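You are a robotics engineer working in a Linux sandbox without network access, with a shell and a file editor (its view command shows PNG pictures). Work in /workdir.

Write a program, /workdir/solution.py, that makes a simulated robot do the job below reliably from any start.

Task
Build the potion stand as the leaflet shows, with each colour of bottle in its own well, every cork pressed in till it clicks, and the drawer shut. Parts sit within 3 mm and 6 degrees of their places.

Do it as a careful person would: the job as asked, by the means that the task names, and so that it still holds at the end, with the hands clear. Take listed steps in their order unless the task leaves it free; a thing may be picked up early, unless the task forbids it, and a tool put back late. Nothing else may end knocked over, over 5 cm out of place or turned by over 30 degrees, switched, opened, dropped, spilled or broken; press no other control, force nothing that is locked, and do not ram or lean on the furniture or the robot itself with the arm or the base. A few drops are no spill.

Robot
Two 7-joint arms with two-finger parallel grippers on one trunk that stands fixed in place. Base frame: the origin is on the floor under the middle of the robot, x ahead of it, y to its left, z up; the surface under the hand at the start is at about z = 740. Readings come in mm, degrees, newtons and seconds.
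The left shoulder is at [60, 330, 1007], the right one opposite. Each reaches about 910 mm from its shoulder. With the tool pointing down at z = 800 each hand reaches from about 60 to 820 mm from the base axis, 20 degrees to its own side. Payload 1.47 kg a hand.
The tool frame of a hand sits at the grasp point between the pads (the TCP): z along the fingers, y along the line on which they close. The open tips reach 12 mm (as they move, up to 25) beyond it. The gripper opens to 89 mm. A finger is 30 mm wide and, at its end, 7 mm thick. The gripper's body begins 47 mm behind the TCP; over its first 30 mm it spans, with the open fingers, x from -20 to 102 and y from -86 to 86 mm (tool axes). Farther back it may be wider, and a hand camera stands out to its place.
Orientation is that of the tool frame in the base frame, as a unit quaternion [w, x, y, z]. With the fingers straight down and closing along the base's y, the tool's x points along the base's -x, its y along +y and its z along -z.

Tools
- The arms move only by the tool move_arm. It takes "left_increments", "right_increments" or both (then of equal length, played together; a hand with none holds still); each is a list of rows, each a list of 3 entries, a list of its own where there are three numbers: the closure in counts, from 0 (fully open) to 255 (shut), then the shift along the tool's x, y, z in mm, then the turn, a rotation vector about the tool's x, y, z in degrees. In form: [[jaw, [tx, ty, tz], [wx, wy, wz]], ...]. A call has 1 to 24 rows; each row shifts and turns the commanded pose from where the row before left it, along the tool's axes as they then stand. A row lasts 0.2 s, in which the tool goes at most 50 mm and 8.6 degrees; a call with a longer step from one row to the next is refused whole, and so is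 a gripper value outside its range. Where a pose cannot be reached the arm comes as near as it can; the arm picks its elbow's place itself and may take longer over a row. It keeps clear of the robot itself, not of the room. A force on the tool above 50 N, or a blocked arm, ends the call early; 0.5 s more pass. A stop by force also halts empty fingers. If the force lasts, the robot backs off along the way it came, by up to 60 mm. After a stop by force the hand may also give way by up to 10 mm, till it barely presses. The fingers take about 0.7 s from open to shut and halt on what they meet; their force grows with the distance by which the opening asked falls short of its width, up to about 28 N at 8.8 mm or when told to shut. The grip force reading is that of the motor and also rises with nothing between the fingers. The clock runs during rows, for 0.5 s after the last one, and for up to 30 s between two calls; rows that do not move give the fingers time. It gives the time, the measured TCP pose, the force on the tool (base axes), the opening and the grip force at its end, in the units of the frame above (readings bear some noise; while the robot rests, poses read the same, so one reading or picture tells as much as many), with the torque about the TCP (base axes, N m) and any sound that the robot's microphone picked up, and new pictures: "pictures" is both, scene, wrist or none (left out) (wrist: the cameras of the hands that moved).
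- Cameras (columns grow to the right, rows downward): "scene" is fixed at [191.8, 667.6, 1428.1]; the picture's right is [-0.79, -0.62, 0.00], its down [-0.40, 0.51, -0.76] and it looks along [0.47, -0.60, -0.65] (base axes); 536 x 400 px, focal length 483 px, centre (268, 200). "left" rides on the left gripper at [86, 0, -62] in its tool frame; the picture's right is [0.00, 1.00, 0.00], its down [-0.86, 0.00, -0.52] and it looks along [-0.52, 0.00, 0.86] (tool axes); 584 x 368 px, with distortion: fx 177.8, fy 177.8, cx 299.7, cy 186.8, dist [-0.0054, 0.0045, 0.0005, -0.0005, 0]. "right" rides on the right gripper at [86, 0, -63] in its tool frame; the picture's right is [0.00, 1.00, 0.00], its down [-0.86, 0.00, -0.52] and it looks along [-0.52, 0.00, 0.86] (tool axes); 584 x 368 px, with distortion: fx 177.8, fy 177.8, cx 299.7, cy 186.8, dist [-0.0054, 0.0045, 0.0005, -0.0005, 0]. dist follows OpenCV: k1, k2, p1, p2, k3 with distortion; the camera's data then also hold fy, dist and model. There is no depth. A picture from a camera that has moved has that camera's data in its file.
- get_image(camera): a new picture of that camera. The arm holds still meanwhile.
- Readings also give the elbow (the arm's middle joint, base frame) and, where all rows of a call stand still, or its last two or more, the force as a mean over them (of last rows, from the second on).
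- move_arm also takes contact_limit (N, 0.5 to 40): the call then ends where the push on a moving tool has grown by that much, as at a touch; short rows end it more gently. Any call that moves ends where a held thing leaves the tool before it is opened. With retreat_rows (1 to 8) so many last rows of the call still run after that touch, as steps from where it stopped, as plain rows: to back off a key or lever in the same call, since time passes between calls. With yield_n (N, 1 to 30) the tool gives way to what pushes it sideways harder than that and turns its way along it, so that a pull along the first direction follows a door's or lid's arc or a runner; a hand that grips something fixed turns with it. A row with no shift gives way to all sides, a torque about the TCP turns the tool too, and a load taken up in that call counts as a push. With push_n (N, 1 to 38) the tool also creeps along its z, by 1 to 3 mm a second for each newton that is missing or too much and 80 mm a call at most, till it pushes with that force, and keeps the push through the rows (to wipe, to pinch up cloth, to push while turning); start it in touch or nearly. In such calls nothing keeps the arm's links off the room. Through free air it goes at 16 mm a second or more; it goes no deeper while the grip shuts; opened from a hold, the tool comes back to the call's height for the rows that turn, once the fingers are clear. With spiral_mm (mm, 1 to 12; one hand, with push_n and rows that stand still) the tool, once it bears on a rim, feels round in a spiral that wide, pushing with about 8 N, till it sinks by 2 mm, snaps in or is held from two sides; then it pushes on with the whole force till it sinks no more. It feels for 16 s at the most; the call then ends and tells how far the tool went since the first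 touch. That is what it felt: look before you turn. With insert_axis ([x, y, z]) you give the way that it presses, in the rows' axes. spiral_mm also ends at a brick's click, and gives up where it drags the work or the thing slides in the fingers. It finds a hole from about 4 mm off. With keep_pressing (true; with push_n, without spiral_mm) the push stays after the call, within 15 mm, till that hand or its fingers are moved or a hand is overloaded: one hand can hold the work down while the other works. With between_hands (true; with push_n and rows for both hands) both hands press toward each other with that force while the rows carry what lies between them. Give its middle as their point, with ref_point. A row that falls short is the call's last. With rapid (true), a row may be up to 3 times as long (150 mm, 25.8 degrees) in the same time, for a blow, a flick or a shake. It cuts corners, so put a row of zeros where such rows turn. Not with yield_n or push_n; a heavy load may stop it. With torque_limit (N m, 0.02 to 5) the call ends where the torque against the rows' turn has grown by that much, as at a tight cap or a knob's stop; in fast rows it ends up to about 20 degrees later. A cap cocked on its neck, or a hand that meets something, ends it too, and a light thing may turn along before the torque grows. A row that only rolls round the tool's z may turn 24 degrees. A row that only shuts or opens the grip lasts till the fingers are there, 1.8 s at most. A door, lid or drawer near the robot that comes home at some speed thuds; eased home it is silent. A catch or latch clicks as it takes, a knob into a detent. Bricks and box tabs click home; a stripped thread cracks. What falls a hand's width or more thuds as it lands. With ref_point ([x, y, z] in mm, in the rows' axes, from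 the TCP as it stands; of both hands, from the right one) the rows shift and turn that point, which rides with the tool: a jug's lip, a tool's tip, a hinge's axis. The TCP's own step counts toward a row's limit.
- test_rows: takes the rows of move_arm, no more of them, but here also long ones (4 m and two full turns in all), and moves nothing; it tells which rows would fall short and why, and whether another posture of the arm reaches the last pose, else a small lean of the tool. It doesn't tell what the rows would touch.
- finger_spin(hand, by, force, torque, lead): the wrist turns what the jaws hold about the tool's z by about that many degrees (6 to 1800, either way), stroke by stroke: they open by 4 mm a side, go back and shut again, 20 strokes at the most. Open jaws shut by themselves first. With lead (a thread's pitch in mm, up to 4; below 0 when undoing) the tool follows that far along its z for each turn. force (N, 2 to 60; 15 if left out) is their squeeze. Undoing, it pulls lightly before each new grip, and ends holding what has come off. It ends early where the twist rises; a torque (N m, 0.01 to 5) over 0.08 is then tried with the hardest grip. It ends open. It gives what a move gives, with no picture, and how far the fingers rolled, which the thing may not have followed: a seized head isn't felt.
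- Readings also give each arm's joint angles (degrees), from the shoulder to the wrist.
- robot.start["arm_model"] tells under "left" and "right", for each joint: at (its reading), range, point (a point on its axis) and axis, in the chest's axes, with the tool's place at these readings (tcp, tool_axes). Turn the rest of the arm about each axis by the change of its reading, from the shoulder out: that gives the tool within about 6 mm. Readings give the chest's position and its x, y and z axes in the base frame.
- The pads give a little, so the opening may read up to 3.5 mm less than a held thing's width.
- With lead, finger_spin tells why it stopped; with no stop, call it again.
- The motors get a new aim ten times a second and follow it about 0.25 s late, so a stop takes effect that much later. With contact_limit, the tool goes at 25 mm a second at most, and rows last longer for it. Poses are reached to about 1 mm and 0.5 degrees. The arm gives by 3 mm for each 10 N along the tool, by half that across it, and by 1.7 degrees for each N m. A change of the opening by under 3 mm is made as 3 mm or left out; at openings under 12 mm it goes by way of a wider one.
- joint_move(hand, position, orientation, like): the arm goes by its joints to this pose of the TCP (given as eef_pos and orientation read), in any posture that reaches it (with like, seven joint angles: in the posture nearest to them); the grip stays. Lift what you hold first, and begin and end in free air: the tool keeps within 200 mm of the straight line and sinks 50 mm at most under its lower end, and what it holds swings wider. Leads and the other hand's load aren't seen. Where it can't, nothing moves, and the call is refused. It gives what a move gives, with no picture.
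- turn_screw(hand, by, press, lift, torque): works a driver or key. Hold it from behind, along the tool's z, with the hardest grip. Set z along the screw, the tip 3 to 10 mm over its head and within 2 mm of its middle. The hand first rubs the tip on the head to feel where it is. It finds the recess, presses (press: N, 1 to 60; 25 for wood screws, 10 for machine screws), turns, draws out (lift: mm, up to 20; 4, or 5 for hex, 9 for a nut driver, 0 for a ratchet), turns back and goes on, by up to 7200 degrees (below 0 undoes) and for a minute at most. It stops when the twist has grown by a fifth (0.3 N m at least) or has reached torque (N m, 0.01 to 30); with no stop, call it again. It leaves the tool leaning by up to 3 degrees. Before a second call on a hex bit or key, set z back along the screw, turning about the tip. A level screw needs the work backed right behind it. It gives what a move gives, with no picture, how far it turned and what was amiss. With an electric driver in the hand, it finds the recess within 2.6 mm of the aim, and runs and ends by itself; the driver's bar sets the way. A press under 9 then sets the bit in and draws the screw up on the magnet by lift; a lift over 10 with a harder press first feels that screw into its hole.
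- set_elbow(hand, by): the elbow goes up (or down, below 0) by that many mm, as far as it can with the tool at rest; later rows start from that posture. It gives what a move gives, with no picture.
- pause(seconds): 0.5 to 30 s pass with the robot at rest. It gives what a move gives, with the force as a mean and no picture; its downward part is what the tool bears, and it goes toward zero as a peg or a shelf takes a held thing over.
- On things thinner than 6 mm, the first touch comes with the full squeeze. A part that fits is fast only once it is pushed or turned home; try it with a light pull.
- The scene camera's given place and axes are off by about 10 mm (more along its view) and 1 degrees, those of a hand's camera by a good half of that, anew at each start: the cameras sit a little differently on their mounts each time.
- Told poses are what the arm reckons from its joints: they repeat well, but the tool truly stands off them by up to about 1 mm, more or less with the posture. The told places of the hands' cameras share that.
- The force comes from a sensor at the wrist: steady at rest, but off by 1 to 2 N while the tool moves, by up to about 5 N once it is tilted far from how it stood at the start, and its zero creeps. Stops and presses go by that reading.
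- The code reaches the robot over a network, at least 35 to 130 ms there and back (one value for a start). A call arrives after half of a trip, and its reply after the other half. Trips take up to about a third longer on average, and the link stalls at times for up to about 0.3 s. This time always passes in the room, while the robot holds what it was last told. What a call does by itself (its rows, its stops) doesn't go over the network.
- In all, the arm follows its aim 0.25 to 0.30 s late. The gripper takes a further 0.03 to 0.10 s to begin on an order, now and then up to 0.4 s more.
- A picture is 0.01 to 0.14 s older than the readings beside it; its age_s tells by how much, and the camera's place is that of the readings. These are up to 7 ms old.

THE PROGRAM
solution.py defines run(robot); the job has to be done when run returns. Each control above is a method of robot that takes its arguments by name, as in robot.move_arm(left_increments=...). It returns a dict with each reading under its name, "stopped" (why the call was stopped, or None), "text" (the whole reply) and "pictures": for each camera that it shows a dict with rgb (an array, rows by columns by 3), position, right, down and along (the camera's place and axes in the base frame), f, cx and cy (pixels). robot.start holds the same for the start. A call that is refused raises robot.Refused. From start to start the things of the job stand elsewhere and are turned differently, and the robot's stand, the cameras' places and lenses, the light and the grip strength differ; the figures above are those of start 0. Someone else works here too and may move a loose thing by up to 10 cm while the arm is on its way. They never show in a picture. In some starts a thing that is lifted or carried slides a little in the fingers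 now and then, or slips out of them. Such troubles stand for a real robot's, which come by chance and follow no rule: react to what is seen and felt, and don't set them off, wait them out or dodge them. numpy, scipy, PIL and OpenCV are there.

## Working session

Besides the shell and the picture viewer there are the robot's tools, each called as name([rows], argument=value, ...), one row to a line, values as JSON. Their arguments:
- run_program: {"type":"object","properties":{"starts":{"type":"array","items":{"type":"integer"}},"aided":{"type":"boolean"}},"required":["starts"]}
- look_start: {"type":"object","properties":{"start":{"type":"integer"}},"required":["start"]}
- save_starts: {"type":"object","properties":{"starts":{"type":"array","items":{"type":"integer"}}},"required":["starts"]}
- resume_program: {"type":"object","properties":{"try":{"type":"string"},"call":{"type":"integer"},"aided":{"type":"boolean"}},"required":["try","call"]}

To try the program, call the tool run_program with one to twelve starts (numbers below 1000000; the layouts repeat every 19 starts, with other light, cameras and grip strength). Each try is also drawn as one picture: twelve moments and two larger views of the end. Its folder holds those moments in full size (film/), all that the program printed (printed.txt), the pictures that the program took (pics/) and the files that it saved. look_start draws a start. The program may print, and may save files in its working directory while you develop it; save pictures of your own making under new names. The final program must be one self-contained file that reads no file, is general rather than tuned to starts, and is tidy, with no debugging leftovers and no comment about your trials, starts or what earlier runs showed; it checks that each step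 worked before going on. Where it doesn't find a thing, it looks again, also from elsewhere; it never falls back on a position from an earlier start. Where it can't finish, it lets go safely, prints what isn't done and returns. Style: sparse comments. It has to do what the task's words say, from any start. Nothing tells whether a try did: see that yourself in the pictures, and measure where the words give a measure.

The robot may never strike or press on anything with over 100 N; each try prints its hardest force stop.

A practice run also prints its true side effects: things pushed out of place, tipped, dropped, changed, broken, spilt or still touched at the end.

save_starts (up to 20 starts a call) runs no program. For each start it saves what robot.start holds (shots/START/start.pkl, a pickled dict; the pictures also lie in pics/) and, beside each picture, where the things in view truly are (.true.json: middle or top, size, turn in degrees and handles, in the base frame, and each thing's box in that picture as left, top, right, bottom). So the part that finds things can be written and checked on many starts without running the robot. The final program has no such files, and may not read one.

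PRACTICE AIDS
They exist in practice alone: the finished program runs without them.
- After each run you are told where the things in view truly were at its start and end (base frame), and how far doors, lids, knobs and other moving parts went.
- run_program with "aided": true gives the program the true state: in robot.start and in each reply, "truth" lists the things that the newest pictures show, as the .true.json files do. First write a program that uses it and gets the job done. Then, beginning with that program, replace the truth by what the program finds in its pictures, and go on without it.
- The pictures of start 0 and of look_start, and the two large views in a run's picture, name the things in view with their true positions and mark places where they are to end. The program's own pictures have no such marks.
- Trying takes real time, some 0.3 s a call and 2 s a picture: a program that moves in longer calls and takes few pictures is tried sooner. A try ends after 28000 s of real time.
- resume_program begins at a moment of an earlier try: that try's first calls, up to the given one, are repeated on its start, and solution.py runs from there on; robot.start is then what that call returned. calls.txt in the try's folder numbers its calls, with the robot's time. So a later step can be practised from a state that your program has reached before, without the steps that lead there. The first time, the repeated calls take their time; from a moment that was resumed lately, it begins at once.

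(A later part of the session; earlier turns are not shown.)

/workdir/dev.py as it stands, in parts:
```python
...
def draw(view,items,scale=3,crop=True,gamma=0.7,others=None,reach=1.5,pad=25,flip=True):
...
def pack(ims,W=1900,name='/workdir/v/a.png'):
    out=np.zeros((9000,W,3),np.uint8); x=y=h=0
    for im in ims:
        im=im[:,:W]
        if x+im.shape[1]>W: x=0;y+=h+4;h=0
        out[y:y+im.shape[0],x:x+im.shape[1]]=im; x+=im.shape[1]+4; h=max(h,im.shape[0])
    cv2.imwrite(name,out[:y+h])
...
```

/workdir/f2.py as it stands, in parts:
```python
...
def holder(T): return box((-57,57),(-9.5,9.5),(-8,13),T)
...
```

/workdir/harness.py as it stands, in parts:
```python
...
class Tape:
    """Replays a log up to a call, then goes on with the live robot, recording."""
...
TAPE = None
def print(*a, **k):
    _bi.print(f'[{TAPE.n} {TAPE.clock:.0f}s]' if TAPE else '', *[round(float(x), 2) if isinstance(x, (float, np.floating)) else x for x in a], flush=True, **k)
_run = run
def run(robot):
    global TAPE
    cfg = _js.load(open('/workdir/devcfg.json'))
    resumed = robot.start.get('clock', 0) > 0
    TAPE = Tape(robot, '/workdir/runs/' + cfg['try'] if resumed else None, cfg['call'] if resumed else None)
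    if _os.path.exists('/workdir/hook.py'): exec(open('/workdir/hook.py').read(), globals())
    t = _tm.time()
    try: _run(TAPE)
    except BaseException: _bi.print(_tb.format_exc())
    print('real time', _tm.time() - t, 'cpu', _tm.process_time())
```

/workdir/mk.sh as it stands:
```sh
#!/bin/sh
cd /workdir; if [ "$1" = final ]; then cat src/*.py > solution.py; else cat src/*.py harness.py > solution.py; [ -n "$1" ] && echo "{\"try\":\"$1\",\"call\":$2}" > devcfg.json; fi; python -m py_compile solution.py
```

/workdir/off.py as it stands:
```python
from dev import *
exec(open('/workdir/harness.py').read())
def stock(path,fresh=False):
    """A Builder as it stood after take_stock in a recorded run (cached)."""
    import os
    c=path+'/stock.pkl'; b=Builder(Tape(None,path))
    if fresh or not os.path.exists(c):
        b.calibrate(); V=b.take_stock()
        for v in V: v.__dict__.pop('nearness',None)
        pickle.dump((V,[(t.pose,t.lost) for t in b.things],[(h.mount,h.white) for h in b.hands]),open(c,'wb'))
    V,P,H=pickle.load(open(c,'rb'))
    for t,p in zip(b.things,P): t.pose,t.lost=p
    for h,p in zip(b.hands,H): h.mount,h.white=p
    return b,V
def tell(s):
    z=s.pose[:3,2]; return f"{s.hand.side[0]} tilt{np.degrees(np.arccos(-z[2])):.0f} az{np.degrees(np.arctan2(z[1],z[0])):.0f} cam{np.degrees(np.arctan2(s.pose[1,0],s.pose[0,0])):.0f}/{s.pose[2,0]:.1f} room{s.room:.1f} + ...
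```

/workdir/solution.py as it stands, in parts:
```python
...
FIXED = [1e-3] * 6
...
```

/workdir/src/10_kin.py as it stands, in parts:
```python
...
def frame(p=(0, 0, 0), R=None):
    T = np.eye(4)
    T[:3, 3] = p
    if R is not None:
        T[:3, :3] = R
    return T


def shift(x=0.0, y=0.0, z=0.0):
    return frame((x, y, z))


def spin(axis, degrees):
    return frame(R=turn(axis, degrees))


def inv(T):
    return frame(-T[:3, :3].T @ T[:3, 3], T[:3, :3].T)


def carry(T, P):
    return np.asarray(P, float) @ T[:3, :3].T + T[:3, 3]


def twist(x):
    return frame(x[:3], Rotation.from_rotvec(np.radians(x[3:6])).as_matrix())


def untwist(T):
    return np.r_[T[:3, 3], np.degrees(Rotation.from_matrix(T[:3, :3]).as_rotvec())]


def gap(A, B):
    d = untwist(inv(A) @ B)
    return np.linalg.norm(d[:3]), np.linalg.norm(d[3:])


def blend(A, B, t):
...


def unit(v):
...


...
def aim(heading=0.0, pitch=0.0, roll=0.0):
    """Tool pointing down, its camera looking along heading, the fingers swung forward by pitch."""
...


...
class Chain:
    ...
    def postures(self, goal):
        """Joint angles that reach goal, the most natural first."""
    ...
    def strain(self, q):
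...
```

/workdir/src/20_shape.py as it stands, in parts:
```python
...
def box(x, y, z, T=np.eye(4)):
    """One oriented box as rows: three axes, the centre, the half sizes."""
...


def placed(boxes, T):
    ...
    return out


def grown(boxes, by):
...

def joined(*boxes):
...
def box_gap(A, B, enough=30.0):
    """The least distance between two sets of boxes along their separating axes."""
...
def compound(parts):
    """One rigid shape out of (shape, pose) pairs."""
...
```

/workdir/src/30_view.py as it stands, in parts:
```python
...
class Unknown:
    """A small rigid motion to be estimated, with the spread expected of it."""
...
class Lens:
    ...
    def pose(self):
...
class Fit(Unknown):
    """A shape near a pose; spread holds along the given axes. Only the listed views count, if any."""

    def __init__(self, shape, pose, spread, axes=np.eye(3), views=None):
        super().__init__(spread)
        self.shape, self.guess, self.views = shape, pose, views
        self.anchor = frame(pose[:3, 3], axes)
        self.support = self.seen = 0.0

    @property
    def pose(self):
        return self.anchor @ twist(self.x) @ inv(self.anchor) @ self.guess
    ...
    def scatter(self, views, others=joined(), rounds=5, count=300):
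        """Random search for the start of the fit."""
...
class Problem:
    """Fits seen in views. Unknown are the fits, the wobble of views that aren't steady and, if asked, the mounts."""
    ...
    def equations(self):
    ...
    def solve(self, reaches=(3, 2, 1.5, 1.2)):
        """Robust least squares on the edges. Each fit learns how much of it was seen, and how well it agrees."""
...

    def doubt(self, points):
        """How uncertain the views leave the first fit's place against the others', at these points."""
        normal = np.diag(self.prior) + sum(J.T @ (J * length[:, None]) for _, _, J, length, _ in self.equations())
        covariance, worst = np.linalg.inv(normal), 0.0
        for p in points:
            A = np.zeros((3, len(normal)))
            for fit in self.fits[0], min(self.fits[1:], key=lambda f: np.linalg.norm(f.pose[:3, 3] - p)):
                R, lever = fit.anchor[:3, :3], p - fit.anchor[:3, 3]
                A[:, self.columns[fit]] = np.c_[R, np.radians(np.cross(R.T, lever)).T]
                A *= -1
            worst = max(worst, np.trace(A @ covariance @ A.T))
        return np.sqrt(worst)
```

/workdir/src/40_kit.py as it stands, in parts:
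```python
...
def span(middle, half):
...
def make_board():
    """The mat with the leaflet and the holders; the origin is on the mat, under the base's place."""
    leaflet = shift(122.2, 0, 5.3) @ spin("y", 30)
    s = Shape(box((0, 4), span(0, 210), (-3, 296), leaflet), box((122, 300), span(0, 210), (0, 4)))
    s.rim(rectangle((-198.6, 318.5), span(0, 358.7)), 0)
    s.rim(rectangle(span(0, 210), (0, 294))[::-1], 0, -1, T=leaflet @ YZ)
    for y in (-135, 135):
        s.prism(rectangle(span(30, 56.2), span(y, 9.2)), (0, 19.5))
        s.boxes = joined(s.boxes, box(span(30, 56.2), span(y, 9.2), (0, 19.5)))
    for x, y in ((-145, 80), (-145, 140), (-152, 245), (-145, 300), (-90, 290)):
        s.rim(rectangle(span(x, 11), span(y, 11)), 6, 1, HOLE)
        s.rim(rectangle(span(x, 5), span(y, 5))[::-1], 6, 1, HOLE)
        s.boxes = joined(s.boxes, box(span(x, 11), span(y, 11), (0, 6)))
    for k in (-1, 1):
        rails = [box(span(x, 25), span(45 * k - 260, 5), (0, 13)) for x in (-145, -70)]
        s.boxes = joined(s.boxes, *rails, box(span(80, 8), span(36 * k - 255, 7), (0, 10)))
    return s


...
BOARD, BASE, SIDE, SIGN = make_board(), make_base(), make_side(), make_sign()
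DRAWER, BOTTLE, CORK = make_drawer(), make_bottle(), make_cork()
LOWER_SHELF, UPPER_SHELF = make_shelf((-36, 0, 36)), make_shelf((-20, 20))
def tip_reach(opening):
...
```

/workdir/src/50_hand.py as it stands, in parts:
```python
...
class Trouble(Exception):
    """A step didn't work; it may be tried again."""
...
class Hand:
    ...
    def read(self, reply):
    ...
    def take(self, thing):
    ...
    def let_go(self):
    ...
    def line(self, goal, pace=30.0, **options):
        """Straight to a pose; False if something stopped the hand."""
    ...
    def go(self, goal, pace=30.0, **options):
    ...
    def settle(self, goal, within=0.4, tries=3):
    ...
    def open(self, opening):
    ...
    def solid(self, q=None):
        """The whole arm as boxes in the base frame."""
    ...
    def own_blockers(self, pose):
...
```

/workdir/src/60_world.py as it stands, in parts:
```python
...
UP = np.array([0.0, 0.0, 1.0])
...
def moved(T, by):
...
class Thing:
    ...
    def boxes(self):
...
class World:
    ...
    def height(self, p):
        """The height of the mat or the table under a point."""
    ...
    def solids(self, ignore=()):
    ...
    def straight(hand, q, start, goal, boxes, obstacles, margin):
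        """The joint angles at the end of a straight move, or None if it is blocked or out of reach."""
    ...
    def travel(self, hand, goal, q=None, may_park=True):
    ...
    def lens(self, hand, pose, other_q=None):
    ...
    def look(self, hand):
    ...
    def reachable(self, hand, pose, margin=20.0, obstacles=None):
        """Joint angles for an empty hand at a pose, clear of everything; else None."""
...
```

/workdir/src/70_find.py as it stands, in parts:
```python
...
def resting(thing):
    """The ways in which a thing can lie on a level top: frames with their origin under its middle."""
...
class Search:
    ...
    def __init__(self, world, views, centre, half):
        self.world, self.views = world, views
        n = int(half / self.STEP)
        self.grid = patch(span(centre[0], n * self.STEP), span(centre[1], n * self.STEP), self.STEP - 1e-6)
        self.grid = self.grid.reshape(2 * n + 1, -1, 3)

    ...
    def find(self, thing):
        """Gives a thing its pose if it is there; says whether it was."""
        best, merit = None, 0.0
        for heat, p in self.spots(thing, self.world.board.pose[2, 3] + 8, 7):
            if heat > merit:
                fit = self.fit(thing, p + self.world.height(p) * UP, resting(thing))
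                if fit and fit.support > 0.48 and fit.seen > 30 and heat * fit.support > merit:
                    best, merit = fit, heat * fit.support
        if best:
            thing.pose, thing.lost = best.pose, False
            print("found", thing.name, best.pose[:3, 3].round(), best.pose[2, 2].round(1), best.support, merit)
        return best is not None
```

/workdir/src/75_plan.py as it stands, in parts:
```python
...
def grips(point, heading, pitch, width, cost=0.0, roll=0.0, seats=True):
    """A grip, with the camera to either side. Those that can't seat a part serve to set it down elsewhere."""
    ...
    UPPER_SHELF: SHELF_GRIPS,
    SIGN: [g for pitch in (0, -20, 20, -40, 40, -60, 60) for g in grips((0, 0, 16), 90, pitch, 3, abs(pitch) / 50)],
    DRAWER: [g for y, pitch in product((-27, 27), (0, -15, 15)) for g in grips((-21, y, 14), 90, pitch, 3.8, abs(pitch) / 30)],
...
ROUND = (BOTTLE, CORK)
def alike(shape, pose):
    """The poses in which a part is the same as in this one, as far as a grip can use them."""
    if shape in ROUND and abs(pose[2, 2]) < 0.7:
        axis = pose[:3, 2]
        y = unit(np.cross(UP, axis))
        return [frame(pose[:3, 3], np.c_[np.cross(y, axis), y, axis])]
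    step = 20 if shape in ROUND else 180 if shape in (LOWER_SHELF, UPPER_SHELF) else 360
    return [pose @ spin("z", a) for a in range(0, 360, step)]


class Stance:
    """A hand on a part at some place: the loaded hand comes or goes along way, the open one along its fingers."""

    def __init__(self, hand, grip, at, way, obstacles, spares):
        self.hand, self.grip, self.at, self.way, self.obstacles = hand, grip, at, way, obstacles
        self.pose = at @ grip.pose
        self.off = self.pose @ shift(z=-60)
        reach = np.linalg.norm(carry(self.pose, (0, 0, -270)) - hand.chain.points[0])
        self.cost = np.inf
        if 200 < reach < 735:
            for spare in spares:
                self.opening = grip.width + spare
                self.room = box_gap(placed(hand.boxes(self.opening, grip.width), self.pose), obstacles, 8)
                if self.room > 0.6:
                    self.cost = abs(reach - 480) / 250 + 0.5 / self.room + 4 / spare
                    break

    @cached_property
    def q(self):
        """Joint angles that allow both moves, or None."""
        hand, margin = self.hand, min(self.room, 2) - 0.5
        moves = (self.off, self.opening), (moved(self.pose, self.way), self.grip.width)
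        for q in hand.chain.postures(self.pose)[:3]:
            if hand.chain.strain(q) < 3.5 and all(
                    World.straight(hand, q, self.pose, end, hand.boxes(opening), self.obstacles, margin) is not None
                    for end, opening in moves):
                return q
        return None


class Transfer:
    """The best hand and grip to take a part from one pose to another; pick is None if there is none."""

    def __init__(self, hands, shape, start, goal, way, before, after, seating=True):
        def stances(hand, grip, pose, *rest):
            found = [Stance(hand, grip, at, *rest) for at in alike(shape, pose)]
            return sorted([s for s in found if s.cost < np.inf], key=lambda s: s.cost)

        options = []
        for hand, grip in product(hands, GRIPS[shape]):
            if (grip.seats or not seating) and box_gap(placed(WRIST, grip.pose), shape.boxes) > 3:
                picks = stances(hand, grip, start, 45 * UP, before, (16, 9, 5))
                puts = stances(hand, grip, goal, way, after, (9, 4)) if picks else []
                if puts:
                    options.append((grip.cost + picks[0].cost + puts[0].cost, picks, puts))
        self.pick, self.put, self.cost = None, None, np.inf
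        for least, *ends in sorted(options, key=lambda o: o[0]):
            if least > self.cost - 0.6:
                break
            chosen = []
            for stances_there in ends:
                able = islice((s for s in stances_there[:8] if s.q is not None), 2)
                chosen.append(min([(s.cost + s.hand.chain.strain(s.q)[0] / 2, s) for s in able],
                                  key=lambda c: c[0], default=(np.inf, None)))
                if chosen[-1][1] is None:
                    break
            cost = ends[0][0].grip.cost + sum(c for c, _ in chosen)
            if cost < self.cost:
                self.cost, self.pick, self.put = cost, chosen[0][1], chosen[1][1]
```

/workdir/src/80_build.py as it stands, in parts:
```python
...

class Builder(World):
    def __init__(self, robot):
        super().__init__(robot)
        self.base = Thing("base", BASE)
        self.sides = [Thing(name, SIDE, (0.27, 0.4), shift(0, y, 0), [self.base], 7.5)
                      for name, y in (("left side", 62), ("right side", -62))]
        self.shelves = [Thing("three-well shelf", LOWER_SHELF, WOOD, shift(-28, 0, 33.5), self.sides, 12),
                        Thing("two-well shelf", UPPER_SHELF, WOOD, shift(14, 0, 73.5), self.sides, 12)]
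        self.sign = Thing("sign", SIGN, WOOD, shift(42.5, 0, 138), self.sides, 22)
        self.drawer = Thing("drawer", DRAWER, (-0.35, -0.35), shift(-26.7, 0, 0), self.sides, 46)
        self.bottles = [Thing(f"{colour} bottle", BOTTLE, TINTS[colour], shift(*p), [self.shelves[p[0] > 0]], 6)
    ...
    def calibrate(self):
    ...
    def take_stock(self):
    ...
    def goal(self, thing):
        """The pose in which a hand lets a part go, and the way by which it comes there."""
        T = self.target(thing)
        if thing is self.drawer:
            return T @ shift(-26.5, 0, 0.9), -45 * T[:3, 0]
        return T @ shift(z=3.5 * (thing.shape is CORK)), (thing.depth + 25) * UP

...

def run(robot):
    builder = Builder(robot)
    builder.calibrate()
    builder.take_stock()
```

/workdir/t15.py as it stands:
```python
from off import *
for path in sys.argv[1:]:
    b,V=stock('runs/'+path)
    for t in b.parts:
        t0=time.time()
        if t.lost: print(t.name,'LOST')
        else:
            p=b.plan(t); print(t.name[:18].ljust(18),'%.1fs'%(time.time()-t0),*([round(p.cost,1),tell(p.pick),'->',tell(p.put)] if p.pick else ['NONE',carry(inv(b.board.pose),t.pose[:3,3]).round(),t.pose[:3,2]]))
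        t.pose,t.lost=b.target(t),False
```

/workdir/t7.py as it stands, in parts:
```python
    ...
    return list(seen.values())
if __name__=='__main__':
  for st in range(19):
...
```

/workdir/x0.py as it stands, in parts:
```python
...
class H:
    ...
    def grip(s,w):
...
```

```bash
cd /workdir && python - <<'E'
p='src/75_plan.py'; s=open(p).read()
s=s.replace('''[g for pitch in (0, -20, 20, -40, 40, -60, 60) for g in grips((0, 0, 16), 90, pitch, 3, abs(pitch) / 50)]''',
'''[g for y, pitch in product((0, -20, 20), range(-60, 61, 12))
           for g in grips((0, y, 16), 90, pitch, 3, abs(pitch) / 50 + abs(y) / 40)]''')
s=s.replace('''        axis = pose[:3, 2]
''','''        axis = unit(pose[:3, 2] * (1, 1, abs(pose[2, 2]) > 0.1))
''')
s=s.replace('''    def __init__(self, hand, grip, at, way, obstacles, spares):''','''    def __init__(self, hand, grip, at, way, obstacles, spares, rises=(0,)):''')
a=s.index("        self.pose = at @ grip.pose"); b=s.index("    @cached_property\n    def q")
s=s[:a]+'''        self.cost = np.inf
        reach = np.linalg.norm(carry(at @ grip.pose, (0, 0, -279)) - hand.chain.points[0])
        for rise, spare in product(rises, spares) if 200 < reach < 735 else ():
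            self.pose, self.opening = moved(at @ grip.pose, rise * UP), grip.width + spare
            self.room = box_gap(placed(hand.boxes(self.opening, grip.width), self.pose), obstacles, 8)
            if self.room > 0.9:
                self.off = self.pose @ shift(z=-45)
                self.cost = abs(reach - 480) / 250 + 0.5 / self.room + 4 / spare + rise / 3
                break

'''+s[b:]
s=s.replace("start, 45 * UP, before, (16, 9, 5))","start, 26 * UP, before, (16, 9, 5), (0, 1, 2.2))")
open(p,'w').write(s)
p='src/80_build.py'; s=open(p).read()
s=s.replace("(thing.depth + 25) * UP","(thing.depth + 12) * UP").replace("-45 * T[:3, 0]","-35 * T[:3, 0]")
open(p,'w').write(s)
p='src/40_kit.py'; s=open(p).read()
s=s.replace("        s.boxes = joined(s.boxes, box(span(x, 11), span(y, 11), (0, 6)))\n",
"""        walls = [box((5, 11), span(0, 11), (0, 6), shift(x, y) @ spin("z", a)) for a in range(0, 360, 90)]
        s.boxes = joined(s.boxes, *walls)
""")
open(p,'w').write(s)
p='src/70_find.py'; s=open(p).read()
s=s.replace("self.world.board.pose[2, 3] + 8, 7):","self.world.board.pose[2, 3] + 4.5, 12):")
s=s.replace('''                fit = self.fit(thing, p + self.world.height(p) * UP, resting(thing))
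                if fit and fit.support > 0.48 and fit.seen > 30 and heat * fit.support > merit:
''','''                key = thing.shape, *p
                if key not in self.fits:
                    self.fits[key] = self.fit(thing, p + self.world.height(p) * UP, resting(thing))
                fit = self.fits[key]
                if (fit and fit.support > 0.48 and fit.seen > 30 and heat * fit.support > merit
                        and box_gap(placed(thing.shape.boxes, fit.pose), self.world.solids([thing])) > -2.5):
''')
s=s.replace("        self.world, self.views = world, views\n","        self.world, self.views, self.fits = world, views, {}\n")
s=s.replace('''print("found", thing.name, best.pose[:3, 3].round(), best.pose[2, 2].round(1), best.support, merit)''','''print("found", thing.name[:14], best.pose[:3, 3].round(), best.pose[2, 2].round(1), round(best.support, 2), round(merit, 2))''')
open(p,'w').write(s)
E
rm runs/009*/stock.pkl; python t15.py 009_start0 009_start7 009_start5 009_start13 | grep -i "cork\|NONE\|LOST\|sign\|stock"
```

```text
stock [0.87, 0.84, 0.84, 0.76, 0.86, 0.81, 0.73] [674.95  22.78 745.91]
found cork of the ye [737. 210. 753.] -0.0 0.66 0.5
found cork of the pi [467. 354. 752.] 0.0 0.66 0.4
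found cork of the re [481.  81. 753.] -0.0 0.57 0.34
found cork of the gr [609. 397. 747.] -0.0 0.6 0.29
found cork of the bl [700. 392. 747.] -0.0 0.6 0.28
 sign               0.2s 3.7 r tilt36 az93 cam-87/-0.6 room6.8 +16 -> r tilt36 az93 cam-87/-0.6 room8.0 +9
 cork of the yellow 0.2s 4.3 l tilt0 az109 cam-71/-0.0 room1.2 +16 -> l tilt90 az3 cam17/1.0 room8.0 +9
 cork of the pink b 0.2s 2.1 l tilt45 az-102 cam-102/0.7 room1.9 +16 -> l tilt45 az3 cam-177/-0.7 room8.0 +9
 cork of the red bo 0.2s 2.1 r tilt45 az-17 cam-17/0.7 room1.4 +16 -> r tilt45 az3 cam-177/-0.7 room8.0 +9
 cork of the green  0.2s 3.2 l tilt30 az-163 cam17/-0.5 room1.8 +5 -> l tilt60 az3 cam3/0.9 room5.5 +9
 cork of the blue b 0.2s 2.5 l tilt45 az-76 cam-76/0.7 room1.4 +16 -> l tilt45 az3 cam-177/-0.7 room4.2 +9
stock [0.87, 0.92, 0.87, 0.81, 0.89, 0.87, 0.78] [663.69 -56.98 745.76]
found cork of the ye [743. 142. 753.] -0.0 0.61 0.49
found cork of the pi [604.  78. 753.] 0.0 0.6 0.47
found cork of the re [754.  40. 753.] -0.0 0.6 0.46
found cork of the gr [431. 232. 747.] -0.0 0.6 0.31
 sign               0.3s 2.9 r tilt12 az89 cam-92/-0.2 room8.0 +16 -> r tilt12 az89 cam-92/-0.2 room8.0 +9
 cork of the yellow 0.3s 4.2 l tilt0 az53 cam-127/-0.0 room1.8 +16 -> l tilt90 az-1 cam-14/1.0 room8.0 +9
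 cork of the pink b 0.2s 4.8 l tilt0 az-160 cam20/-0.0 room1.1 +5 -> l tilt90 az-21 cam-14/1.0 room5.2 +9
 cork of the red bo 0.0s NONE [ 88. 100.   7.] [-0.01  1.   -0.02]
 cork of the green  0.4s 2.2 l tilt30 az155 cam-25/-0.5 room0.9 +16 -> l tilt60 az-1 cam-2/0.9 room5.5 +9
 cork of the blue bottle LOST
stock [0.86, 0.84, 0.8, 0.8, 0.88, 0.85, 0.79] [528.6   72.23 745.8 ]
found cork of the ye [636. 390. 753.] -0.0 0.7 0.54
found cork of the pi [497. 247. 752.] -0.1 0.64 0.49
found cork of the re [578. 441. 754.] -1.0 0.63 0.4
found cork of the gr [340. 255. 752.] -0.1 0.68 0.38
found cork of the bl [328. 109. 753.] -0.0 0.63 0.31
 sign               0.3s 2.0 r tilt0 az-172 cam-91/0.0 room8.0 +16 -> r tilt0 az179 cam-91/-0.0 room8.0 +9
 cork of the yellow 0.2s 4.4 l tiltnan az-172 cam8/-0.0 room1.6 +16 -> l tilt90 az19 cam-1/1.0 room8.0 +9
 cork of the pink b 0.2s 2.1 l tilt45 az-105 cam-105/0.7 room1.7 +16 -> l tilt45 az19 cam-161/-0.7 room8.0 +9
 cork of the red bo 0.3s NONE [ 42. 370.   8.] [ 0.    0.04 -1.  ]
 cork of the green  0.3s 4.9 r tilt0 az-53 cam127/-0.0 room1.5 +16 -> r tilt90 az-1 cam-1/1.0 room4.2 +9
 cork of the blue b 0.3s 1.8 l tilt45 az-162 cam-162/0.7 room1.4 +16 -> l tilt45 az39 cam-141/-0.7 room8.0 +9
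stock [0.85, 0.84, 0.79, 0.8, 0.85, 0.84, 0.77] [490.04  -7.13 744.67]
found cork of the ye [582. 212. 753.] -0.0 0.71 0.57
found cork of the pi [369. 340. 751.] -0.0 0.67 0.44
found cork of the re [629. 371. 746.] -0.0 0.55 0.33
found cork of the gr [259. 147. 744.] -0.1 0.53 0.27
found cork of the bl [277.  52. 747.] 0.1 0.56 0.26
 sign               0.3s 1.5 r tilt0 az-179 cam-90/0.0 room8.0 +16 -> r tilt0 az179 cam-90/-0.0 room8.0 +9
 cork of the yellow 0.4s 2.0 r tilt45 az15 cam15/0.7 room2.2 +16 -> r tilt45 az-20 cam160/-0.7 room8.0 +9
 cork of the pink b 0.2s 3.0 r tilt30 az20 cam-160/-0.5 room1.9 +16 -> r tilt60 az-20 cam-20/0.9 room5.1 +9
 cork of the red bo 0.2s 3.3 l tilt45 az62 cam62/0.7 room1.6 +5 -> l tilt45 az20 cam-160/-0.7 room3.9 +9
 cork of the green  0.4s 3.5 l tilt45 az-111 cam-111/0.7 room1.8 +16 -> l tilt45 az20 cam-160/-0.7 room3.9 +9
 cork of the blue b 0.1s NONE [-213.   59.    2.] [0.94 0.32 0.14]/workdir/off.py:16: RuntimeWarning: invalid value encountered in arccos
  z=s.pose[:3,2]; return f"{s.hand.side[0]} tilt{np.degrees(np.arccos(-z[2])):.0f} az{np.degrees(np.arctan2(z[1],z[0])):.0f} cam{np.degrees(np.arctan2(s.pose[1,0],s.pose[0,0])):.0f}/{s.pose[2,0]:.1f} room{s.room:.1f} +{s.opening-s.grip.width:.0f}"
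```

```bash
cd /workdir && python - <<'E'
p='src/30_view.py'; s=open(p).read()
s=s.replace('''    """A shape near a pose; spread holds along the given axes. Only the listed views count, if any."""

    def __init__(self, shape, pose, spread, axes=np.eye(3), views=None):''','''    """A shape near a pose; spread holds in the anchor's frame. Only the listed views count, if any."""

    def __init__(self, shape, pose, spread, anchor=None, views=None):''')
s=s.replace("self.anchor = frame(pose[:3, 3], axes)","self.anchor = frame(pose[:3, 3]) if anchor is None else anchor")
a=s.index("    def doubt(self, points):")
s=s[:a]+'''    def doubt(self, joints):
        """How uncertain the views leave the first fit's place, at the worst of these (point, other fit) pairs."""
        normal = np.diag(self.prior) + sum(J.T @ (J * length[:, None]) for _, _, J, length, _ in self.equations())
        covariance, worst = np.linalg.inv(normal), 0.0
        for p, other in joints:
            A = np.zeros((3, len(normal)))
            for fit, sign in (self.fits[0], 1), (other, -1):
                R, lever = fit.anchor[:3, :3], p - fit.anchor[:3, 3]
                A[:, self.columns[fit]] = sign * np.c_[R, np.radians(np.cross(R.T, lever)).T]
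            worst = max(worst, np.trace(A @ covariance @ A.T))
        return np.sqrt(worst)
'''
open(p,'w').write(s)

p='src/75_plan.py'; s=open(p).read()
a=s.index("    @cached_property\n    def q"); b=s.index("class Transfer")
s=s[:a]+'''    @cached_property
    def q(self):
        """Joint angles on the part, off it with open fingers, and along the way with the load; or None."""
        hand, margin = self.hand, min(self.room, 2) - 0.5
        for q in hand.chain.postures(self.pose)[:3]:
            ends = [World.straight(hand, q, self.pose, end, hand.boxes(opening), self.obstacles, margin)
                    for end, opening in ((self.off, self.opening), (moved(self.pose, self.way), self.grip.width))]
            if hand.chain.strain(q) < 3.5 and not any(end is None for end in ends):
                return q, *ends
        return None


'''+s[b:]
s=s.replace("s.hand.chain.strain(s.q)[0] / 2","s.hand.chain.strain(s.q).max() / 2")
open(p,'w').write(s)

p='src/80_build.py'; s=open(p).read()
a=s.index("def run(robot):")
s=s[:a].rstrip()+'''

    def stand(self):
        return [t for t in self.things if t.placed]

    def held_fit(self, hand, slack=1.0):
        spread = np.array([1.5, 0.6, 1.5, 1, 3, 1]) * (slack, 1, slack, 1, slack, 1)
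        return Fit(hand.load.shape, hand.load.pose, spread, hand.pose @ shift(z=tip_reach(hand.width) - 8))

    def measure(self, views, hand=None):
        """Fits the stand as a whole and then part by part, together with what a hand holds."""
        parts, into = self.stand(), inv(self.base.pose)
        shape = compound([(t.shape, into @ t.pose) for t in parts])
        load = [hand.load] if hand else []
        others = grown(self.solids(parts + load), 0.6)
        for slack in (1, 3, 8):
            whole = Fit(shape, self.base.pose, np.array([slack, slack, 0.7, 0.2, 0.2, slack / 2]))
            held = [self.held_fit(hand, slack) for _ in load]
            for view in views:
                view.wobble.x = np.zeros(6)
            for fit in [whole, *held] if slack > 1 else []:
                fit.scatter(views, joined(others, *[f.boxes() for f in (whole, *held) if f is not fit]))
            Problem(views, [whole, *held], others).solve()
            print("measure", slack, *[(round(f.support, 2), int(f.seen)) for f in (whole, *held)], whole.x.round(1), *[f.x.round(1) for f in held])
            if whole.support > 0.55 and all(f.support > 0.5 for f in held):
                break
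        else:
            raise Trouble("the pictures don't show the parts where they should be")
        play = [0.5, 0.5, 0.3, 0.5, 0.3, 0.4]
        fits = [Fit(t.shape, whole.pose @ into @ t.pose, FIXED if t is self.base else play) for t in parts]
        fits[0].spread = np.array([0.5, 0.5, 0.3, 0.05, 0.05, 0.3])
        Problem(views, fits + held, others).solve((1.5, 1.2, 1.2))
        for thing, fit in zip(parts + load, fits + held):
            thing.pose = fit.pose
        if hand:
            hand.grip = inv(hand.pose) @ hand.load.pose

    def watch(self, holder, final):
        """Brings the other hand's camera to where it best shows the held part against its seat."""
        hand, thing = self.other(holder), holder.load
        hand.open(30)
        swept = [placed(holder.boxes(holder.opening + 16, holder.opening), T) for T in (final, final @ shift(z=-45))]
        obstacles = joined(self.obstacles(), holder.solid(), *swept)
        at = moved(thing.pose, -9 * unit(self.goal(thing)[1]))
        fits = [Fit(t.shape, T, [3, 3, 3, 2, 2, 2]) for t, T in [(thing, at)] + [(h, h.pose) for h in thing.hosts]]
        joints = list(zip(carry(at, JOINTS[thing.shape]), fits[1:] * 2))
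        others, own = self.solids([thing, *thing.hosts]), self.lens(holder, at @ inv(holder.grip))
        own.blockers = holder.own_blockers(at @ inv(holder.grip))

        def doubt(pose):
            return Problem([own, self.lens(hand, pose)], fits, others).doubt(joints)

        middle = frame(np.mean([p for p, _ in joints], 0))
        options = [middle @ aim(heading, pitch) @ shift(-x, 0, -z) for heading, pitch, (x, z) in
                   product(range(-120, 121, 20), (0, 25, 50), ((100, 45), (80, 85), (75, 130)))]
        options = [T for T in options if np.linalg.norm(carry(T, (0, 0, -279)) - hand.chain.points[0]) < 700
                   and box_gap(placed(hand.boxes(), T), obstacles) > 14]
        stay = doubt(hand.pose) if box_gap(hand.solid()[:-11], obstacles) > 12 else np.inf
        for worth, pose in sorted([(doubt(T), T) for T in options], key=lambda o: o[0]):
            if stay < 1.25 * worth:
                print("watch stays", stay, worth)
                return
            q = self.reachable(hand, pose, 14, obstacles)
            if q is not None:
                with suppress(Trouble):
                    self.travel(hand, pose, q, may_park=False)
                    print("watch", worth, stay)
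                    return

    def confirm(self, thing, view):
        """Checks in a close view that a loose thing is still there, and brings its pose up to date."""
        others = grown(self.solids([thing]), 1)
        for slack in (1, 4):
            fit = Fit(thing.shape, thing.pose, np.array([1.5 * slack, 1.5 * slack, 0.4, 0.5, 0.5, 3 * slack]))
            if slack > 1:
                fit.scatter([view], others)
            view.wobble = Unknown([0.3, 0.3, 0.3, 0.05, 0.05, 0.05])
            Problem([view], [fit], others).solve()
            print("confirm", thing.name, fit.support, fit.seen, fit.x)
            if fit.support > 0.5 and fit.seen > 10:
                thing.pose = fit.pose
                return
        thing.lost = True
        raise Trouble(f"the {thing.name} isn't where it was")

    def pick(self, thing, stance):
        hand, grip = stance.hand, stance.grip
        hold = inv(thing.pose) @ stance.pose
        hand.open(stance.opening)
        self.travel(hand, stance.off, stance.q[1])
        self.confirm(thing, self.look(hand))
        goal = thing.pose @ hold
        hand.go(goal @ shift(z=-32))
        if not hand.line(goal, contact_limit=6) and gap(hand.pose, goal)[0] > 4:
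            hand.line(goal @ shift(z=-45))
            raise Trouble(f"the fingers met something at the {thing.name}")
        hand.open(0)
        print("closed", hand.opening, grip.width, untwist(inv(goal) @ hand.pose))
        if not max(grip.width - 4, 0.3 * grip.width) < hand.opening < grip.width + 2:
            hand.open(stance.opening)
            hand.line(goal @ shift(z=-45))
            thing.lost = True
            raise Trouble(f"the fingers missed the {thing.name}")
        nominal = thing.pose @ hold @ inv(stance.pose) @ stance.at @ grip.pose
        slip = untwist(inv(nominal) @ hand.pose) * (1, 0, 1, 0, 1, 0)
        thing.pose = hand.pose @ inv(grip.pose @ twist(slip))
        hand.take(thing)
        hand.go(moved(hand.pose, stance.way), 6)

    def insert(self, stance):
        """Lines the held part up by eye, then feels for its seat with light touches."""
        hand, thing = stance.hand, stance.hand.load
        variant = inv(self.goal(thing)[0]) @ stance.at
        out = unit(stance.way)
        engaged = np.linalg.norm(stance.way) - 12 - 3.5 * (thing.shape is CORK)

        def final():
            return self.goal(thing)[0] @ variant @ inv(hand.grip)

        self.travel(hand, moved(final(), stance.way), stance.q[2])
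        self.watch(hand, final())
        for attempt in range(5):
            for _ in range(4):
                self.measure([self.look(h) for h in self.hands], hand)
                hover = moved(final(), (engaged + 3) * out)
                off = gap(hand.pose, hover)
                print("off", untwist(hand.pose @ inv(hover) @ frame(hover[:3, 3]) @ np.eye(4)) - np.r_[hover[:3, 3], 0, 0, 0])
                if off[0] < 2.5 and off[1] < 1.5:
                    break
                hand.go(hover, 5, contact_limit=6)
            goal = final()
            for k, nudge in enumerate(((0, 0), (0, 0), (0.5, 0.5), (-0.5, -0.5), (0.5, -0.5), (-0.5, 0.5))):
                aside = goal[:3, :3] @ hand.grip[:3, :3] @ ((0, *nudge) if thing is self.drawer else (*nudge, 0))
                hand.settle(moved(goal, aside + (engaged + 3) * out), 0.3, 2)
                hand.line(moved(goal, aside + max(engaged - 4, -1) * out), 1.2, contact_limit=4)
                left = (hand.pose[:3, 3] - goal[:3, 3]) @ out
                if not hand.stopped:
                    hand.line(moved(goal, aside - 1.5 * out), 2, contact_limit=7)
                d = untwist(frame(-goal[:3, 3]) @ hand.pose @ inv(goal) @ frame(goal[:3, 3]))
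                print("peck", k, left, d, hand.force, hand.stopped and hand.stopped[:30], sound(hand))
                if (hand.pose[:3, 3] - goal[:3, 3]) @ out < 2.2:
                    return
            hand.go(moved(goal, (engaged + 3) * out), 5)
        raise Trouble(f"the {thing.name} won't go in")

    def release(self, stance):
        hand = stance.hand
        thing = hand.let_go()
        hand.open(stance.opening)
        hand.go(hand.pose @ shift(z=-45), 10)
        return thing

    def fit_in(self, thing):
        plan = self.plan(thing)
        if plan.pick is None:
            raise Trouble(f"no grip for the {thing.name}")
        print("==", thing.name, tell(plan.pick), "->", tell(plan.put))
        self.pick(thing, plan.pick)
        self.insert(plan.put)
        self.release(plan.put)
        thing.placed = True
        if thing.shape in ROUND:
            thing.pose = frame(thing.pose[:3, 3], self.base.pose[:3, :3])
        thing.pose = blend(self.goal(thing)[0], thing.pose, 0) if thing.shape in ROUND else self.goal(thing)[0]
        self.measure([self.look(h) for h in self.hands])
        print("sits", untwist(inv(self.base.pose @ thing.seat) @ thing.pose))
        thing.done = True


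def sound(hand):
    return [l for l in hand.text.splitlines() if "sound" in l.lower() or "click" in l.lower()]


def tell(s):
    z = s.pose[:3, 2]
    return f"{s.hand.side[0]} tilt{np.degrees(np.arccos(min(1, -z[2]))):.0f} az{np.degrees(np.arctan2(z[1], z[0])):.0f} cam{s.pose[2, 0]:.1f} room{s.room:.1f} +{s.opening - s.grip.width:.0f}"


def run(robot):
    builder = Builder(robot)
    builder.calibrate()
    builder.take_stock()
    for thing in builder.parts[:5]:
        builder.fit_in(thing)
'''
s=s.replace("\n\nclass Builder",'''
JOINTS = {SIDE: [(-30, 0, -7.5), (32, 0, -7.5)], LOWER_SHELF: [(0, 62, 0), (0, -62, 0)],
          UPPER_SHELF: [(0, 62, 0), (0, -62, 0)], SIGN: [(0, 62, 0), (0, -62, 0)],
          DRAWER: [(23, 58, 16), (23, -58, 16)], BOTTLE: [(0, 0, 0)], CORK: [(0, 0, -8)]}


class Builder''',1)
s=s.replace("-35 * T[:3, 0]","-32 * T[:3, 0]")
open(p,'w').write(s)
E
sed -i '/^def tell/,$d' off.py; ./mk.sh 009_start5 63
```

```text
(no output)
```

resume_program(try="009_start5", call=63)

```text
start 5: the program ran to its end; ended at 270 s after 125 calls; force stops 0; side effects: shelf kit side0 is still touched; picture: runs/010_start5/film.png
truly, at the start (base frame, mm): potion stand base middle [529.0, 72.0, 757.0], turned -91.0 degrees; stepped side middle [561.0, 207.0, 830.0], turned -1.0 degrees; stepped side middle [556.0, -63.0, 830.0], turned -1.0 degrees; three-well shelf middle [378.0, -185.0, 760.0], turned -91.0 degrees; two-well shelf middle [453.0, -186.0, 760.0], turned -91.0 degrees; potions sign middle [603.0, -184.0, 766.0], turned -91.0 degrees; herb drawer middle [520.0, -143.0, 762.0], turned -95.0 degrees; potion bottle middle [453.0, 195.0, 769.0], turned -25.0 degrees; potion bottle middle [414.0, 283.0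, 769.0], turned -132.0 degrees; potion bottle middle [542.0, 335.0, 769.0], turned 174.0 degrees; potion bottle middle [567.0, 389.0, 769.0], turned -99.0 degrees; potion bottle middle [376.0, 427.0, 769.0], turned -162.0 degrees; cork middle [338.0, 257.0, 753.0], turned 35.0 degrees; cork middle [497.0, 249.0, 753.0], turned -14.0 degrees; cork middle [638.0, 390.0, 754.0], turned -85.0 degrees; cork middle [578.0, 442.0, 750.0], turned 69.0 degrees
truly, at the end (base frame, mm): potion stand base middle [529.0, 72.0, 757.0], turned -91.0 degrees; stepped side middle [531.0, 134.0, 846.0], turned -2.0 degrees; stepped side middle [556.0, -63.0, 830.0], turned -1.0 degrees; three-well shelf middle [378.0, -185.0, 760.0], turned -91.0 degrees; two-well shelf middle [453.0, -186.0, 760.0], turned -91.0 degrees; potions sign middle [603.0, -184.0, 766.0], turned -91.0 degrees; herb drawer middle [520.0, -143.0, 762.0], turned -95.0 degrees; potion bottle middle [453.0, 195.0, 769.0], turned -25.0 degrees; potion bottle middle [414.0, 283.0, 769.0], turned -132.0 degrees; potion bottle middle [542.0, 335.0, 769.0], turned 174.0 degrees; potion bottle middle [567.0, 389.0, 769.0], turned -99.0 degrees; potion bottle middle [376.0, 427.0, 769.0], turned -162.0 degrees; cork middle [338.0, 257.0, 753.0], turned 35.0 degrees; cork middle [497.0, 249.0, 753.0], turned -14.0 degrees; cork middle [638.0, 390.0, 754.0], turned -85.0 degrees; cork middle [578.0, 442.0, 750.0], turned 69.0 degrees
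and):  []
[139 224s] peck 4 9.55 [ 0.19 -0.05  9.55  0.25  0.16  0.16] [0.2 0.1 0.2] stopped in row 4 (left hand):  []
[142 228s] peck 5 9.45 [-0.21  0.15  9.45  0.1   0.27 -0.23] [ 0.2 -0.3  0.2] stopped in row 5 (left hand):  []
[145 228s] measure 1 (0.83, 355) (0.67, 73) [ 0.1 -0.2  0.2  0.1  0.   0.1] [-0.3  0.1  0.7  0.2  1.6  0.1]
[145 228s] off [ 0.9   0.44 -0.9  -0.33  1.14  0.04]
[148 232s] peck 0 9.4 [-0.2   0.04  9.4   0.12 -0.29  0.05] [0.  0.1 0.5] stopped in row 5 (left hand):  []
[151 235s] peck 1 9.4 [ 0.1   0.14  9.4   0.12 -0.18  0.05] [ 0.3  0.  -0.2] stopped in row 4 (left hand):  []
[154 238s] peck 2 9.3 [ 1.    0.64  9.3   0.12 -0.18  0.05] [0.  0.  0.9] stopped in row 5 (left hand):  []
[157 241s] peck 3 9.1 [-0.5   0.04  9.1   0.13  0.07  0.05] [0.2 0.1 0.7] stopped in row 4 (left hand):  []
[160 244s] peck 4 9.3 [ 0.6  -1.06  9.3   0.15  0.07 -0.06] [0.3 0.2 0.7] stopped in row 5 (left hand):  []
[163 248s] peck 5 9.5 [ 0.3   0.14  9.5  -0.35 -0.06  0.05] [0.3 0.1 0.8] stopped in row 5 (left hand):  []
[166 248s] measure 1 (0.85, 354) (0.66, 78) [-0.1  0.1 -0.1 -0.1 -0.1 -0.1] [0.1 0.1 0.6 0.  1.6 0.1]
[166 248s] off [-0.18 -0.74 -0.39  0.3   1.86 -0.03]
[169 250s] measure 1 (0.85, 354) (0.64, 78) [-0.   0.1 -0.1 -0.1  0.  -0. ] [-0.3  0.2  0.6  0.2  0.1  0. ]
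[169 250s] off [ 0.94  0.13 -0.04 -0.03 -0.45 -0.13]
[172 253s] peck 0 9.46 [-0.36  0.53  9.46 -0.22  0.03  0.17] [-0.3  0.4  0.5] stopped in row 5 (left hand):  []
[175 256s] peck 1 9.26 [0.04 0.53 9.26 0.17 0.13 0.04] [-0.2  0.   0.6] stopped in row 5 (left hand):  []
[178 260s] peck 2 9.36 [ 0.34  0.33  9.36  0.49 -0.23  0.13] [ 0.1 -0.2  0.7] stopped in row 5 (left hand):  []
[181 263s] peck 3 9.56 [-0.56 -0.87  9.56 -0.19 -0.11 -0.41] [0.  0.1 0.9] stopped in row 5 (left hand):  []
[184 266s] peck 4 9.36 [ 0.44 -0.47  9.36 -0.2   0.03  0.06] [0.1 0.1 0.6] stopped in row 3 (left hand):  []
[187 269s] peck 5 8.96 [-0.56  0.53  8.96 -0.2   0.03  0.06] [-0.2  0.2  0.9] stopped in row 5 (left hand):  []
Traceback (most recent call last):
  File "solution.py", line 1548, in run
    try: _run(TAPE)
         ~~~~^^^^^^
  File "solution.py", line 1488, in run
    builder.fit_in(thing)
    ~~~~~~~~~~~~~~^^^^^^^
  File "solution.py", line 1463, in fit_in
    self.insert(plan.put)
    ~~~~~~~~~~~^^^^^^^^^^
  File "solution.py", line 1448, in insert
    raise Trouble(f"the {thing.name} won't go in")
<run_path>.Trouble: the left side won't go in

[188 270s] real time 203.62 cpu 40.01
```

```bash
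cd /workdir && sed -n '13,45p' runs/010_start5/printed.txt | cut -c1-150; cat > t18.py <<'E'
from off import *
import io,contextlib
def replay(path,upto=None,quiet=True):
    """Replays a run up to a call; returns the Builder and the views taken."""
    global TAPE
    seen=[]; keep=[]
    o1,o2=World.look,Builder.__init__
    def look(s,h): v=o1(s,h); seen.append(v); v.n=s.robot.n; return v
    def init(s,r): keep.append(s); o2(s,r)
    World.look,Builder.__init__=look,init
    try:
        with contextlib.redirect_stdout(io.StringIO() if quiet else sys.stdout): _run(Tape(None,'/workdir/runs/'+path,upto))
    except (EndOfLog,Trouble) as e: print(e)
    World.look,Builder.__init__=o1,o2
    return keep[0],seen
import off; _run=off._run
if __name__=='__main__':
    b,V=replay(sys.argv[1],int(sys.argv[2])); ims=[]
    items=[(t.shape,t.pose) for t in b.stand()+[h.load for h in b.hands if h.load]]
    sc=float(sys.argv[3]) if len(sys.argv)>3 else 3
    pack([draw(v,items,sc,pad=10) for v in V[-2:]],1900)
E
rm -f v/a.png; python t18.py 010_start5 145
```

```text
[63 115s] == left side l tilt25 az-1 cam-0.4 room8.0 +16 -> l tilt25 az-1 cam-0.4 room8.0 +9
[68 155s] confirm left side 0.91 142.87 [-0.49 -0.32 -0.   -0.03 -0.02  0.02]
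[71 159s] closed 5.9 5.7 [ 1.03 -0.02  0.61  0.32 -0.03  0.26]
[76 163s] measure 1 (0.87, 352) (0.78, 67) [ 0.3  0.3 -0.2  0.   0.   0. ] [ 0.3 -0.1  0.4  0.2 -0.5 -0.1]
[76 163s] off [ 0.2   0.57  8.81 -0.08 -0.59  0.01]
[79 165s] measure 1 (0.9, 353) (0.71, 66) [ 0.1 -0.3 -0.1  0.  -0.  -0. ] [ 0.   0.4 -0.3 -0.4  0.5 -0.2]
[79 165s] off [-0.49 -0.17  0.04  0.08  0.34  0.21]
[82 168s] peck 0 7.44 [-0.49 -0.07  7.44  0.17 -0.11 -0.24] [0.  0.  0.5] stopped in row 5 (left hand):  []
[85 171s] peck 1 7.94 [ 0.01 -0.17  7.94 -0.31 -0.24 -0.23] [ 0.2 -0.1  0.2] stopped in row 5 (left hand):  []
[88 175s] peck 2 8.24 [ 1.11 -0.07  8.24  0.21 -0.11  0.12] [-0.3  0.2  0.5] stopped in row 7 (left hand):  []
[91 178s] peck 3 8.14 [-0.29 -2.17  8.14  0.1  -0.    0.09] [0.  0.2 0.5] stopped in row 7 (left hand):  []
[94 182s] peck 4 8.14 [ 0.91 -0.67  8.14 -0.02 -0.25  0.07] [0.3 0.2 0.4] stopped in row 6 (left hand):  []
[97 186s] peck 5 6.74 [-1.09  0.43  6.74 -0.02 -0.11  0.07] [ 0.5 -0.1 -0.2] stopped in row 7 (left hand):  []
[100 186s] measure 1 (0.84, 353) (0.71, 70) [-0.   0.3 -0.1 -0.1  0.1 -0. ] [-0.2  0.4 -0.5 -0.  -0.1  0.1]
[100 186s] off [ 0.45 -0.08  1.23  0.08 -0.43  0.01]
[103 190s] peck 0 8.73 [0.15 0.22 8.73 0.07 0.15 0.12] [0.3 0.2 0.1] stopped in row 5 (left hand):  []
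[106 194s] peck 1 8.43 [ 0.15 -0.08  8.43  0.02 -0.55 -0.24] [-0.1  0.3  0.8] stopped in row 6 (left hand):  []
[109 197s] peck 2 8.53 [ 0.25  0.22  8.53  0.36  0.26 -0.17] [ 0.1 -0.2 -0.2] stopped in row 4 (left hand):  []
[112 200s] peck 3 8.83 [-0.45 -1.58  8.83  0.27 -0.44 -0.3 ] [0.1 0.1 0.4] stopped in row 5 (left hand):  []
[115 204s] peck 4 9.03 [ 0.95 -1.18  9.03 -0.11  0.04 -0.15] [0.5 0.3 1. ] stopped in row 6 (left hand):  []
[118 207s] peck 5 8.23 [-0.25  0.02  8.23  0.2  -0.08  0.04] [ 0.3  0.3 -0.1] stopped in row 6 (left hand):  []
[121 208s] measure 1 (0.87, 353) (0.71, 70) [ 0.3  0.2 -0.1  0.  -0.  -0.2] [ 1.  -0.1 -0.6 -0.3  1.2 -0. ]
[121 208s] off [-2.14 -0.12  0.03  0.35  1.29  0.77]
[124 209s] measure 1 (0.85, 354) (0.65, 75) [-0.2  0.   0.  -0.   0.   0. ] [ 0.7 -0.2 -0.7 -0.1  0.3 -0.1]
[124 209s] off [-0.61  0.55  0.35  0.44  0.52 -0.15]
[127 212s] peck 0 9.95 [ 0.09 -0.95  9.95  0.18 -0.09 -0.09] [-0.1 -0.4  0.3] stopped in row 3 (left hand):  []
[130 215s] peck 1 9.75 [ 0.19 -0.25  9.75 -0.39  0.18  0.37] [0.  0.  0.9] stopped in row 4 (left hand):  []
[133 218s] peck 2 9.75 [ 0.39  0.65  9.75  0.18  0.05 -0.09] [-0.1  0.3  0.5] stopped in row 4 (left hand):  []
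[136 221s] peck 3 9.75 [-0.31 -1.25  9.75  0.22  0.16  0.27] [0.1 0.  0.5] stopped in row 4 (left hand):  []
[139 224s] peck 4 9.55 [ 0.19 -0.05  9.55  0.25  0.16  0.16] [0.2 0.1 0.2] stopped in row 4 (left hand):  []
[142 228s] peck 5 9.45 [-0.21  0.15  9.45  0.1   0.27 -0.23] [ 0.2 -0.3  0.2] stopped in row 5 (left hand):  []
[145 228s] measure 1 (0.83, 355) (0.67, 73) [ 0.1 -0.2  0.2  0.1  0.   0.1] [-0.3  0.1  0.7  0.2  1.6  0.1]
[145 228s] off [ 0.9   0.44 -0.9  -0.33  1.14  0.04]
 end of log at 146
```

View /workdir/v/a.png

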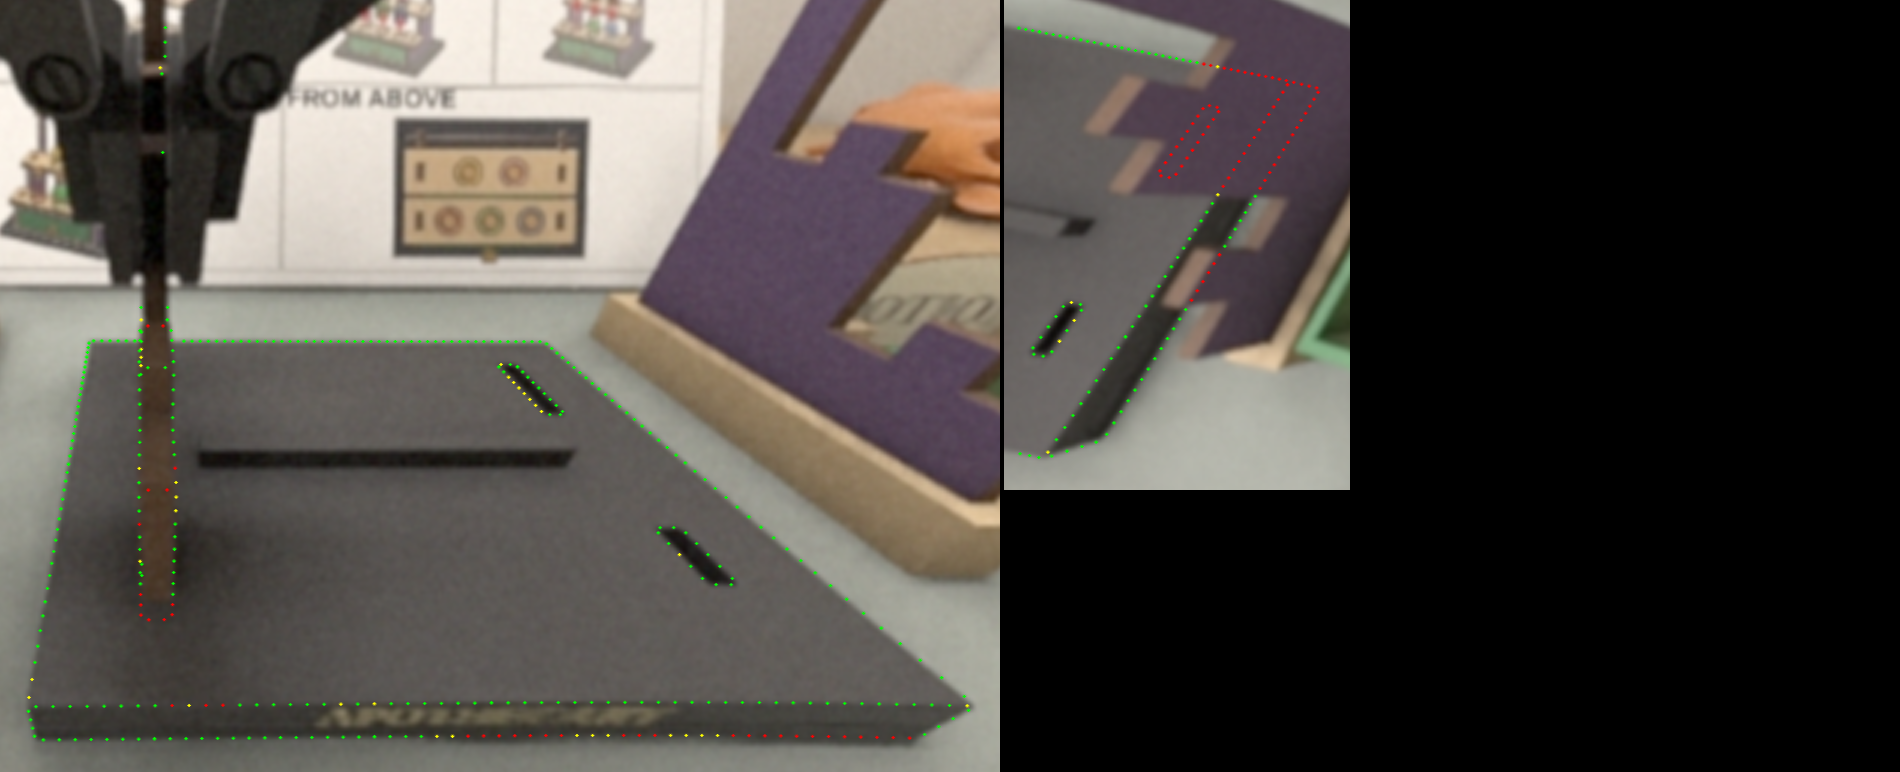

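```bash
cd /workdir && cat > t19.py <<'E'
from t18 import *
import off
o=World.reachable
def r(s,h,pose,margin=20,obstacles=None):
    q=o(s,h,pose,margin,obstacles)
    if margin==14: sys.stderr.write(f'{pose[:3,3]} {q}\n')
    return q
World.reachable=r
b,V=replay('010_start5',75)
print(b.right.pose,b.left.pose,b.right.opening)
E
python t19.py 2>&1 | tail -22
```

```text
 end of log at 76
 [[  -0.98   -0.16   -0.14  651.6 ]
 [  -0.16    0.99   -0.02 -232.  ]
 [   0.14   -0.     -0.99  896.1 ]
 [   0.      0.      0.      1.  ]] [[ -0.91   0.02   0.42 526.1 ]
 [  0.02   1.    -0.01 135.1 ]
 [ -0.42   0.    -0.91 854.9 ]
 [  0.     0.     0.     1.  ]] 30.8
```

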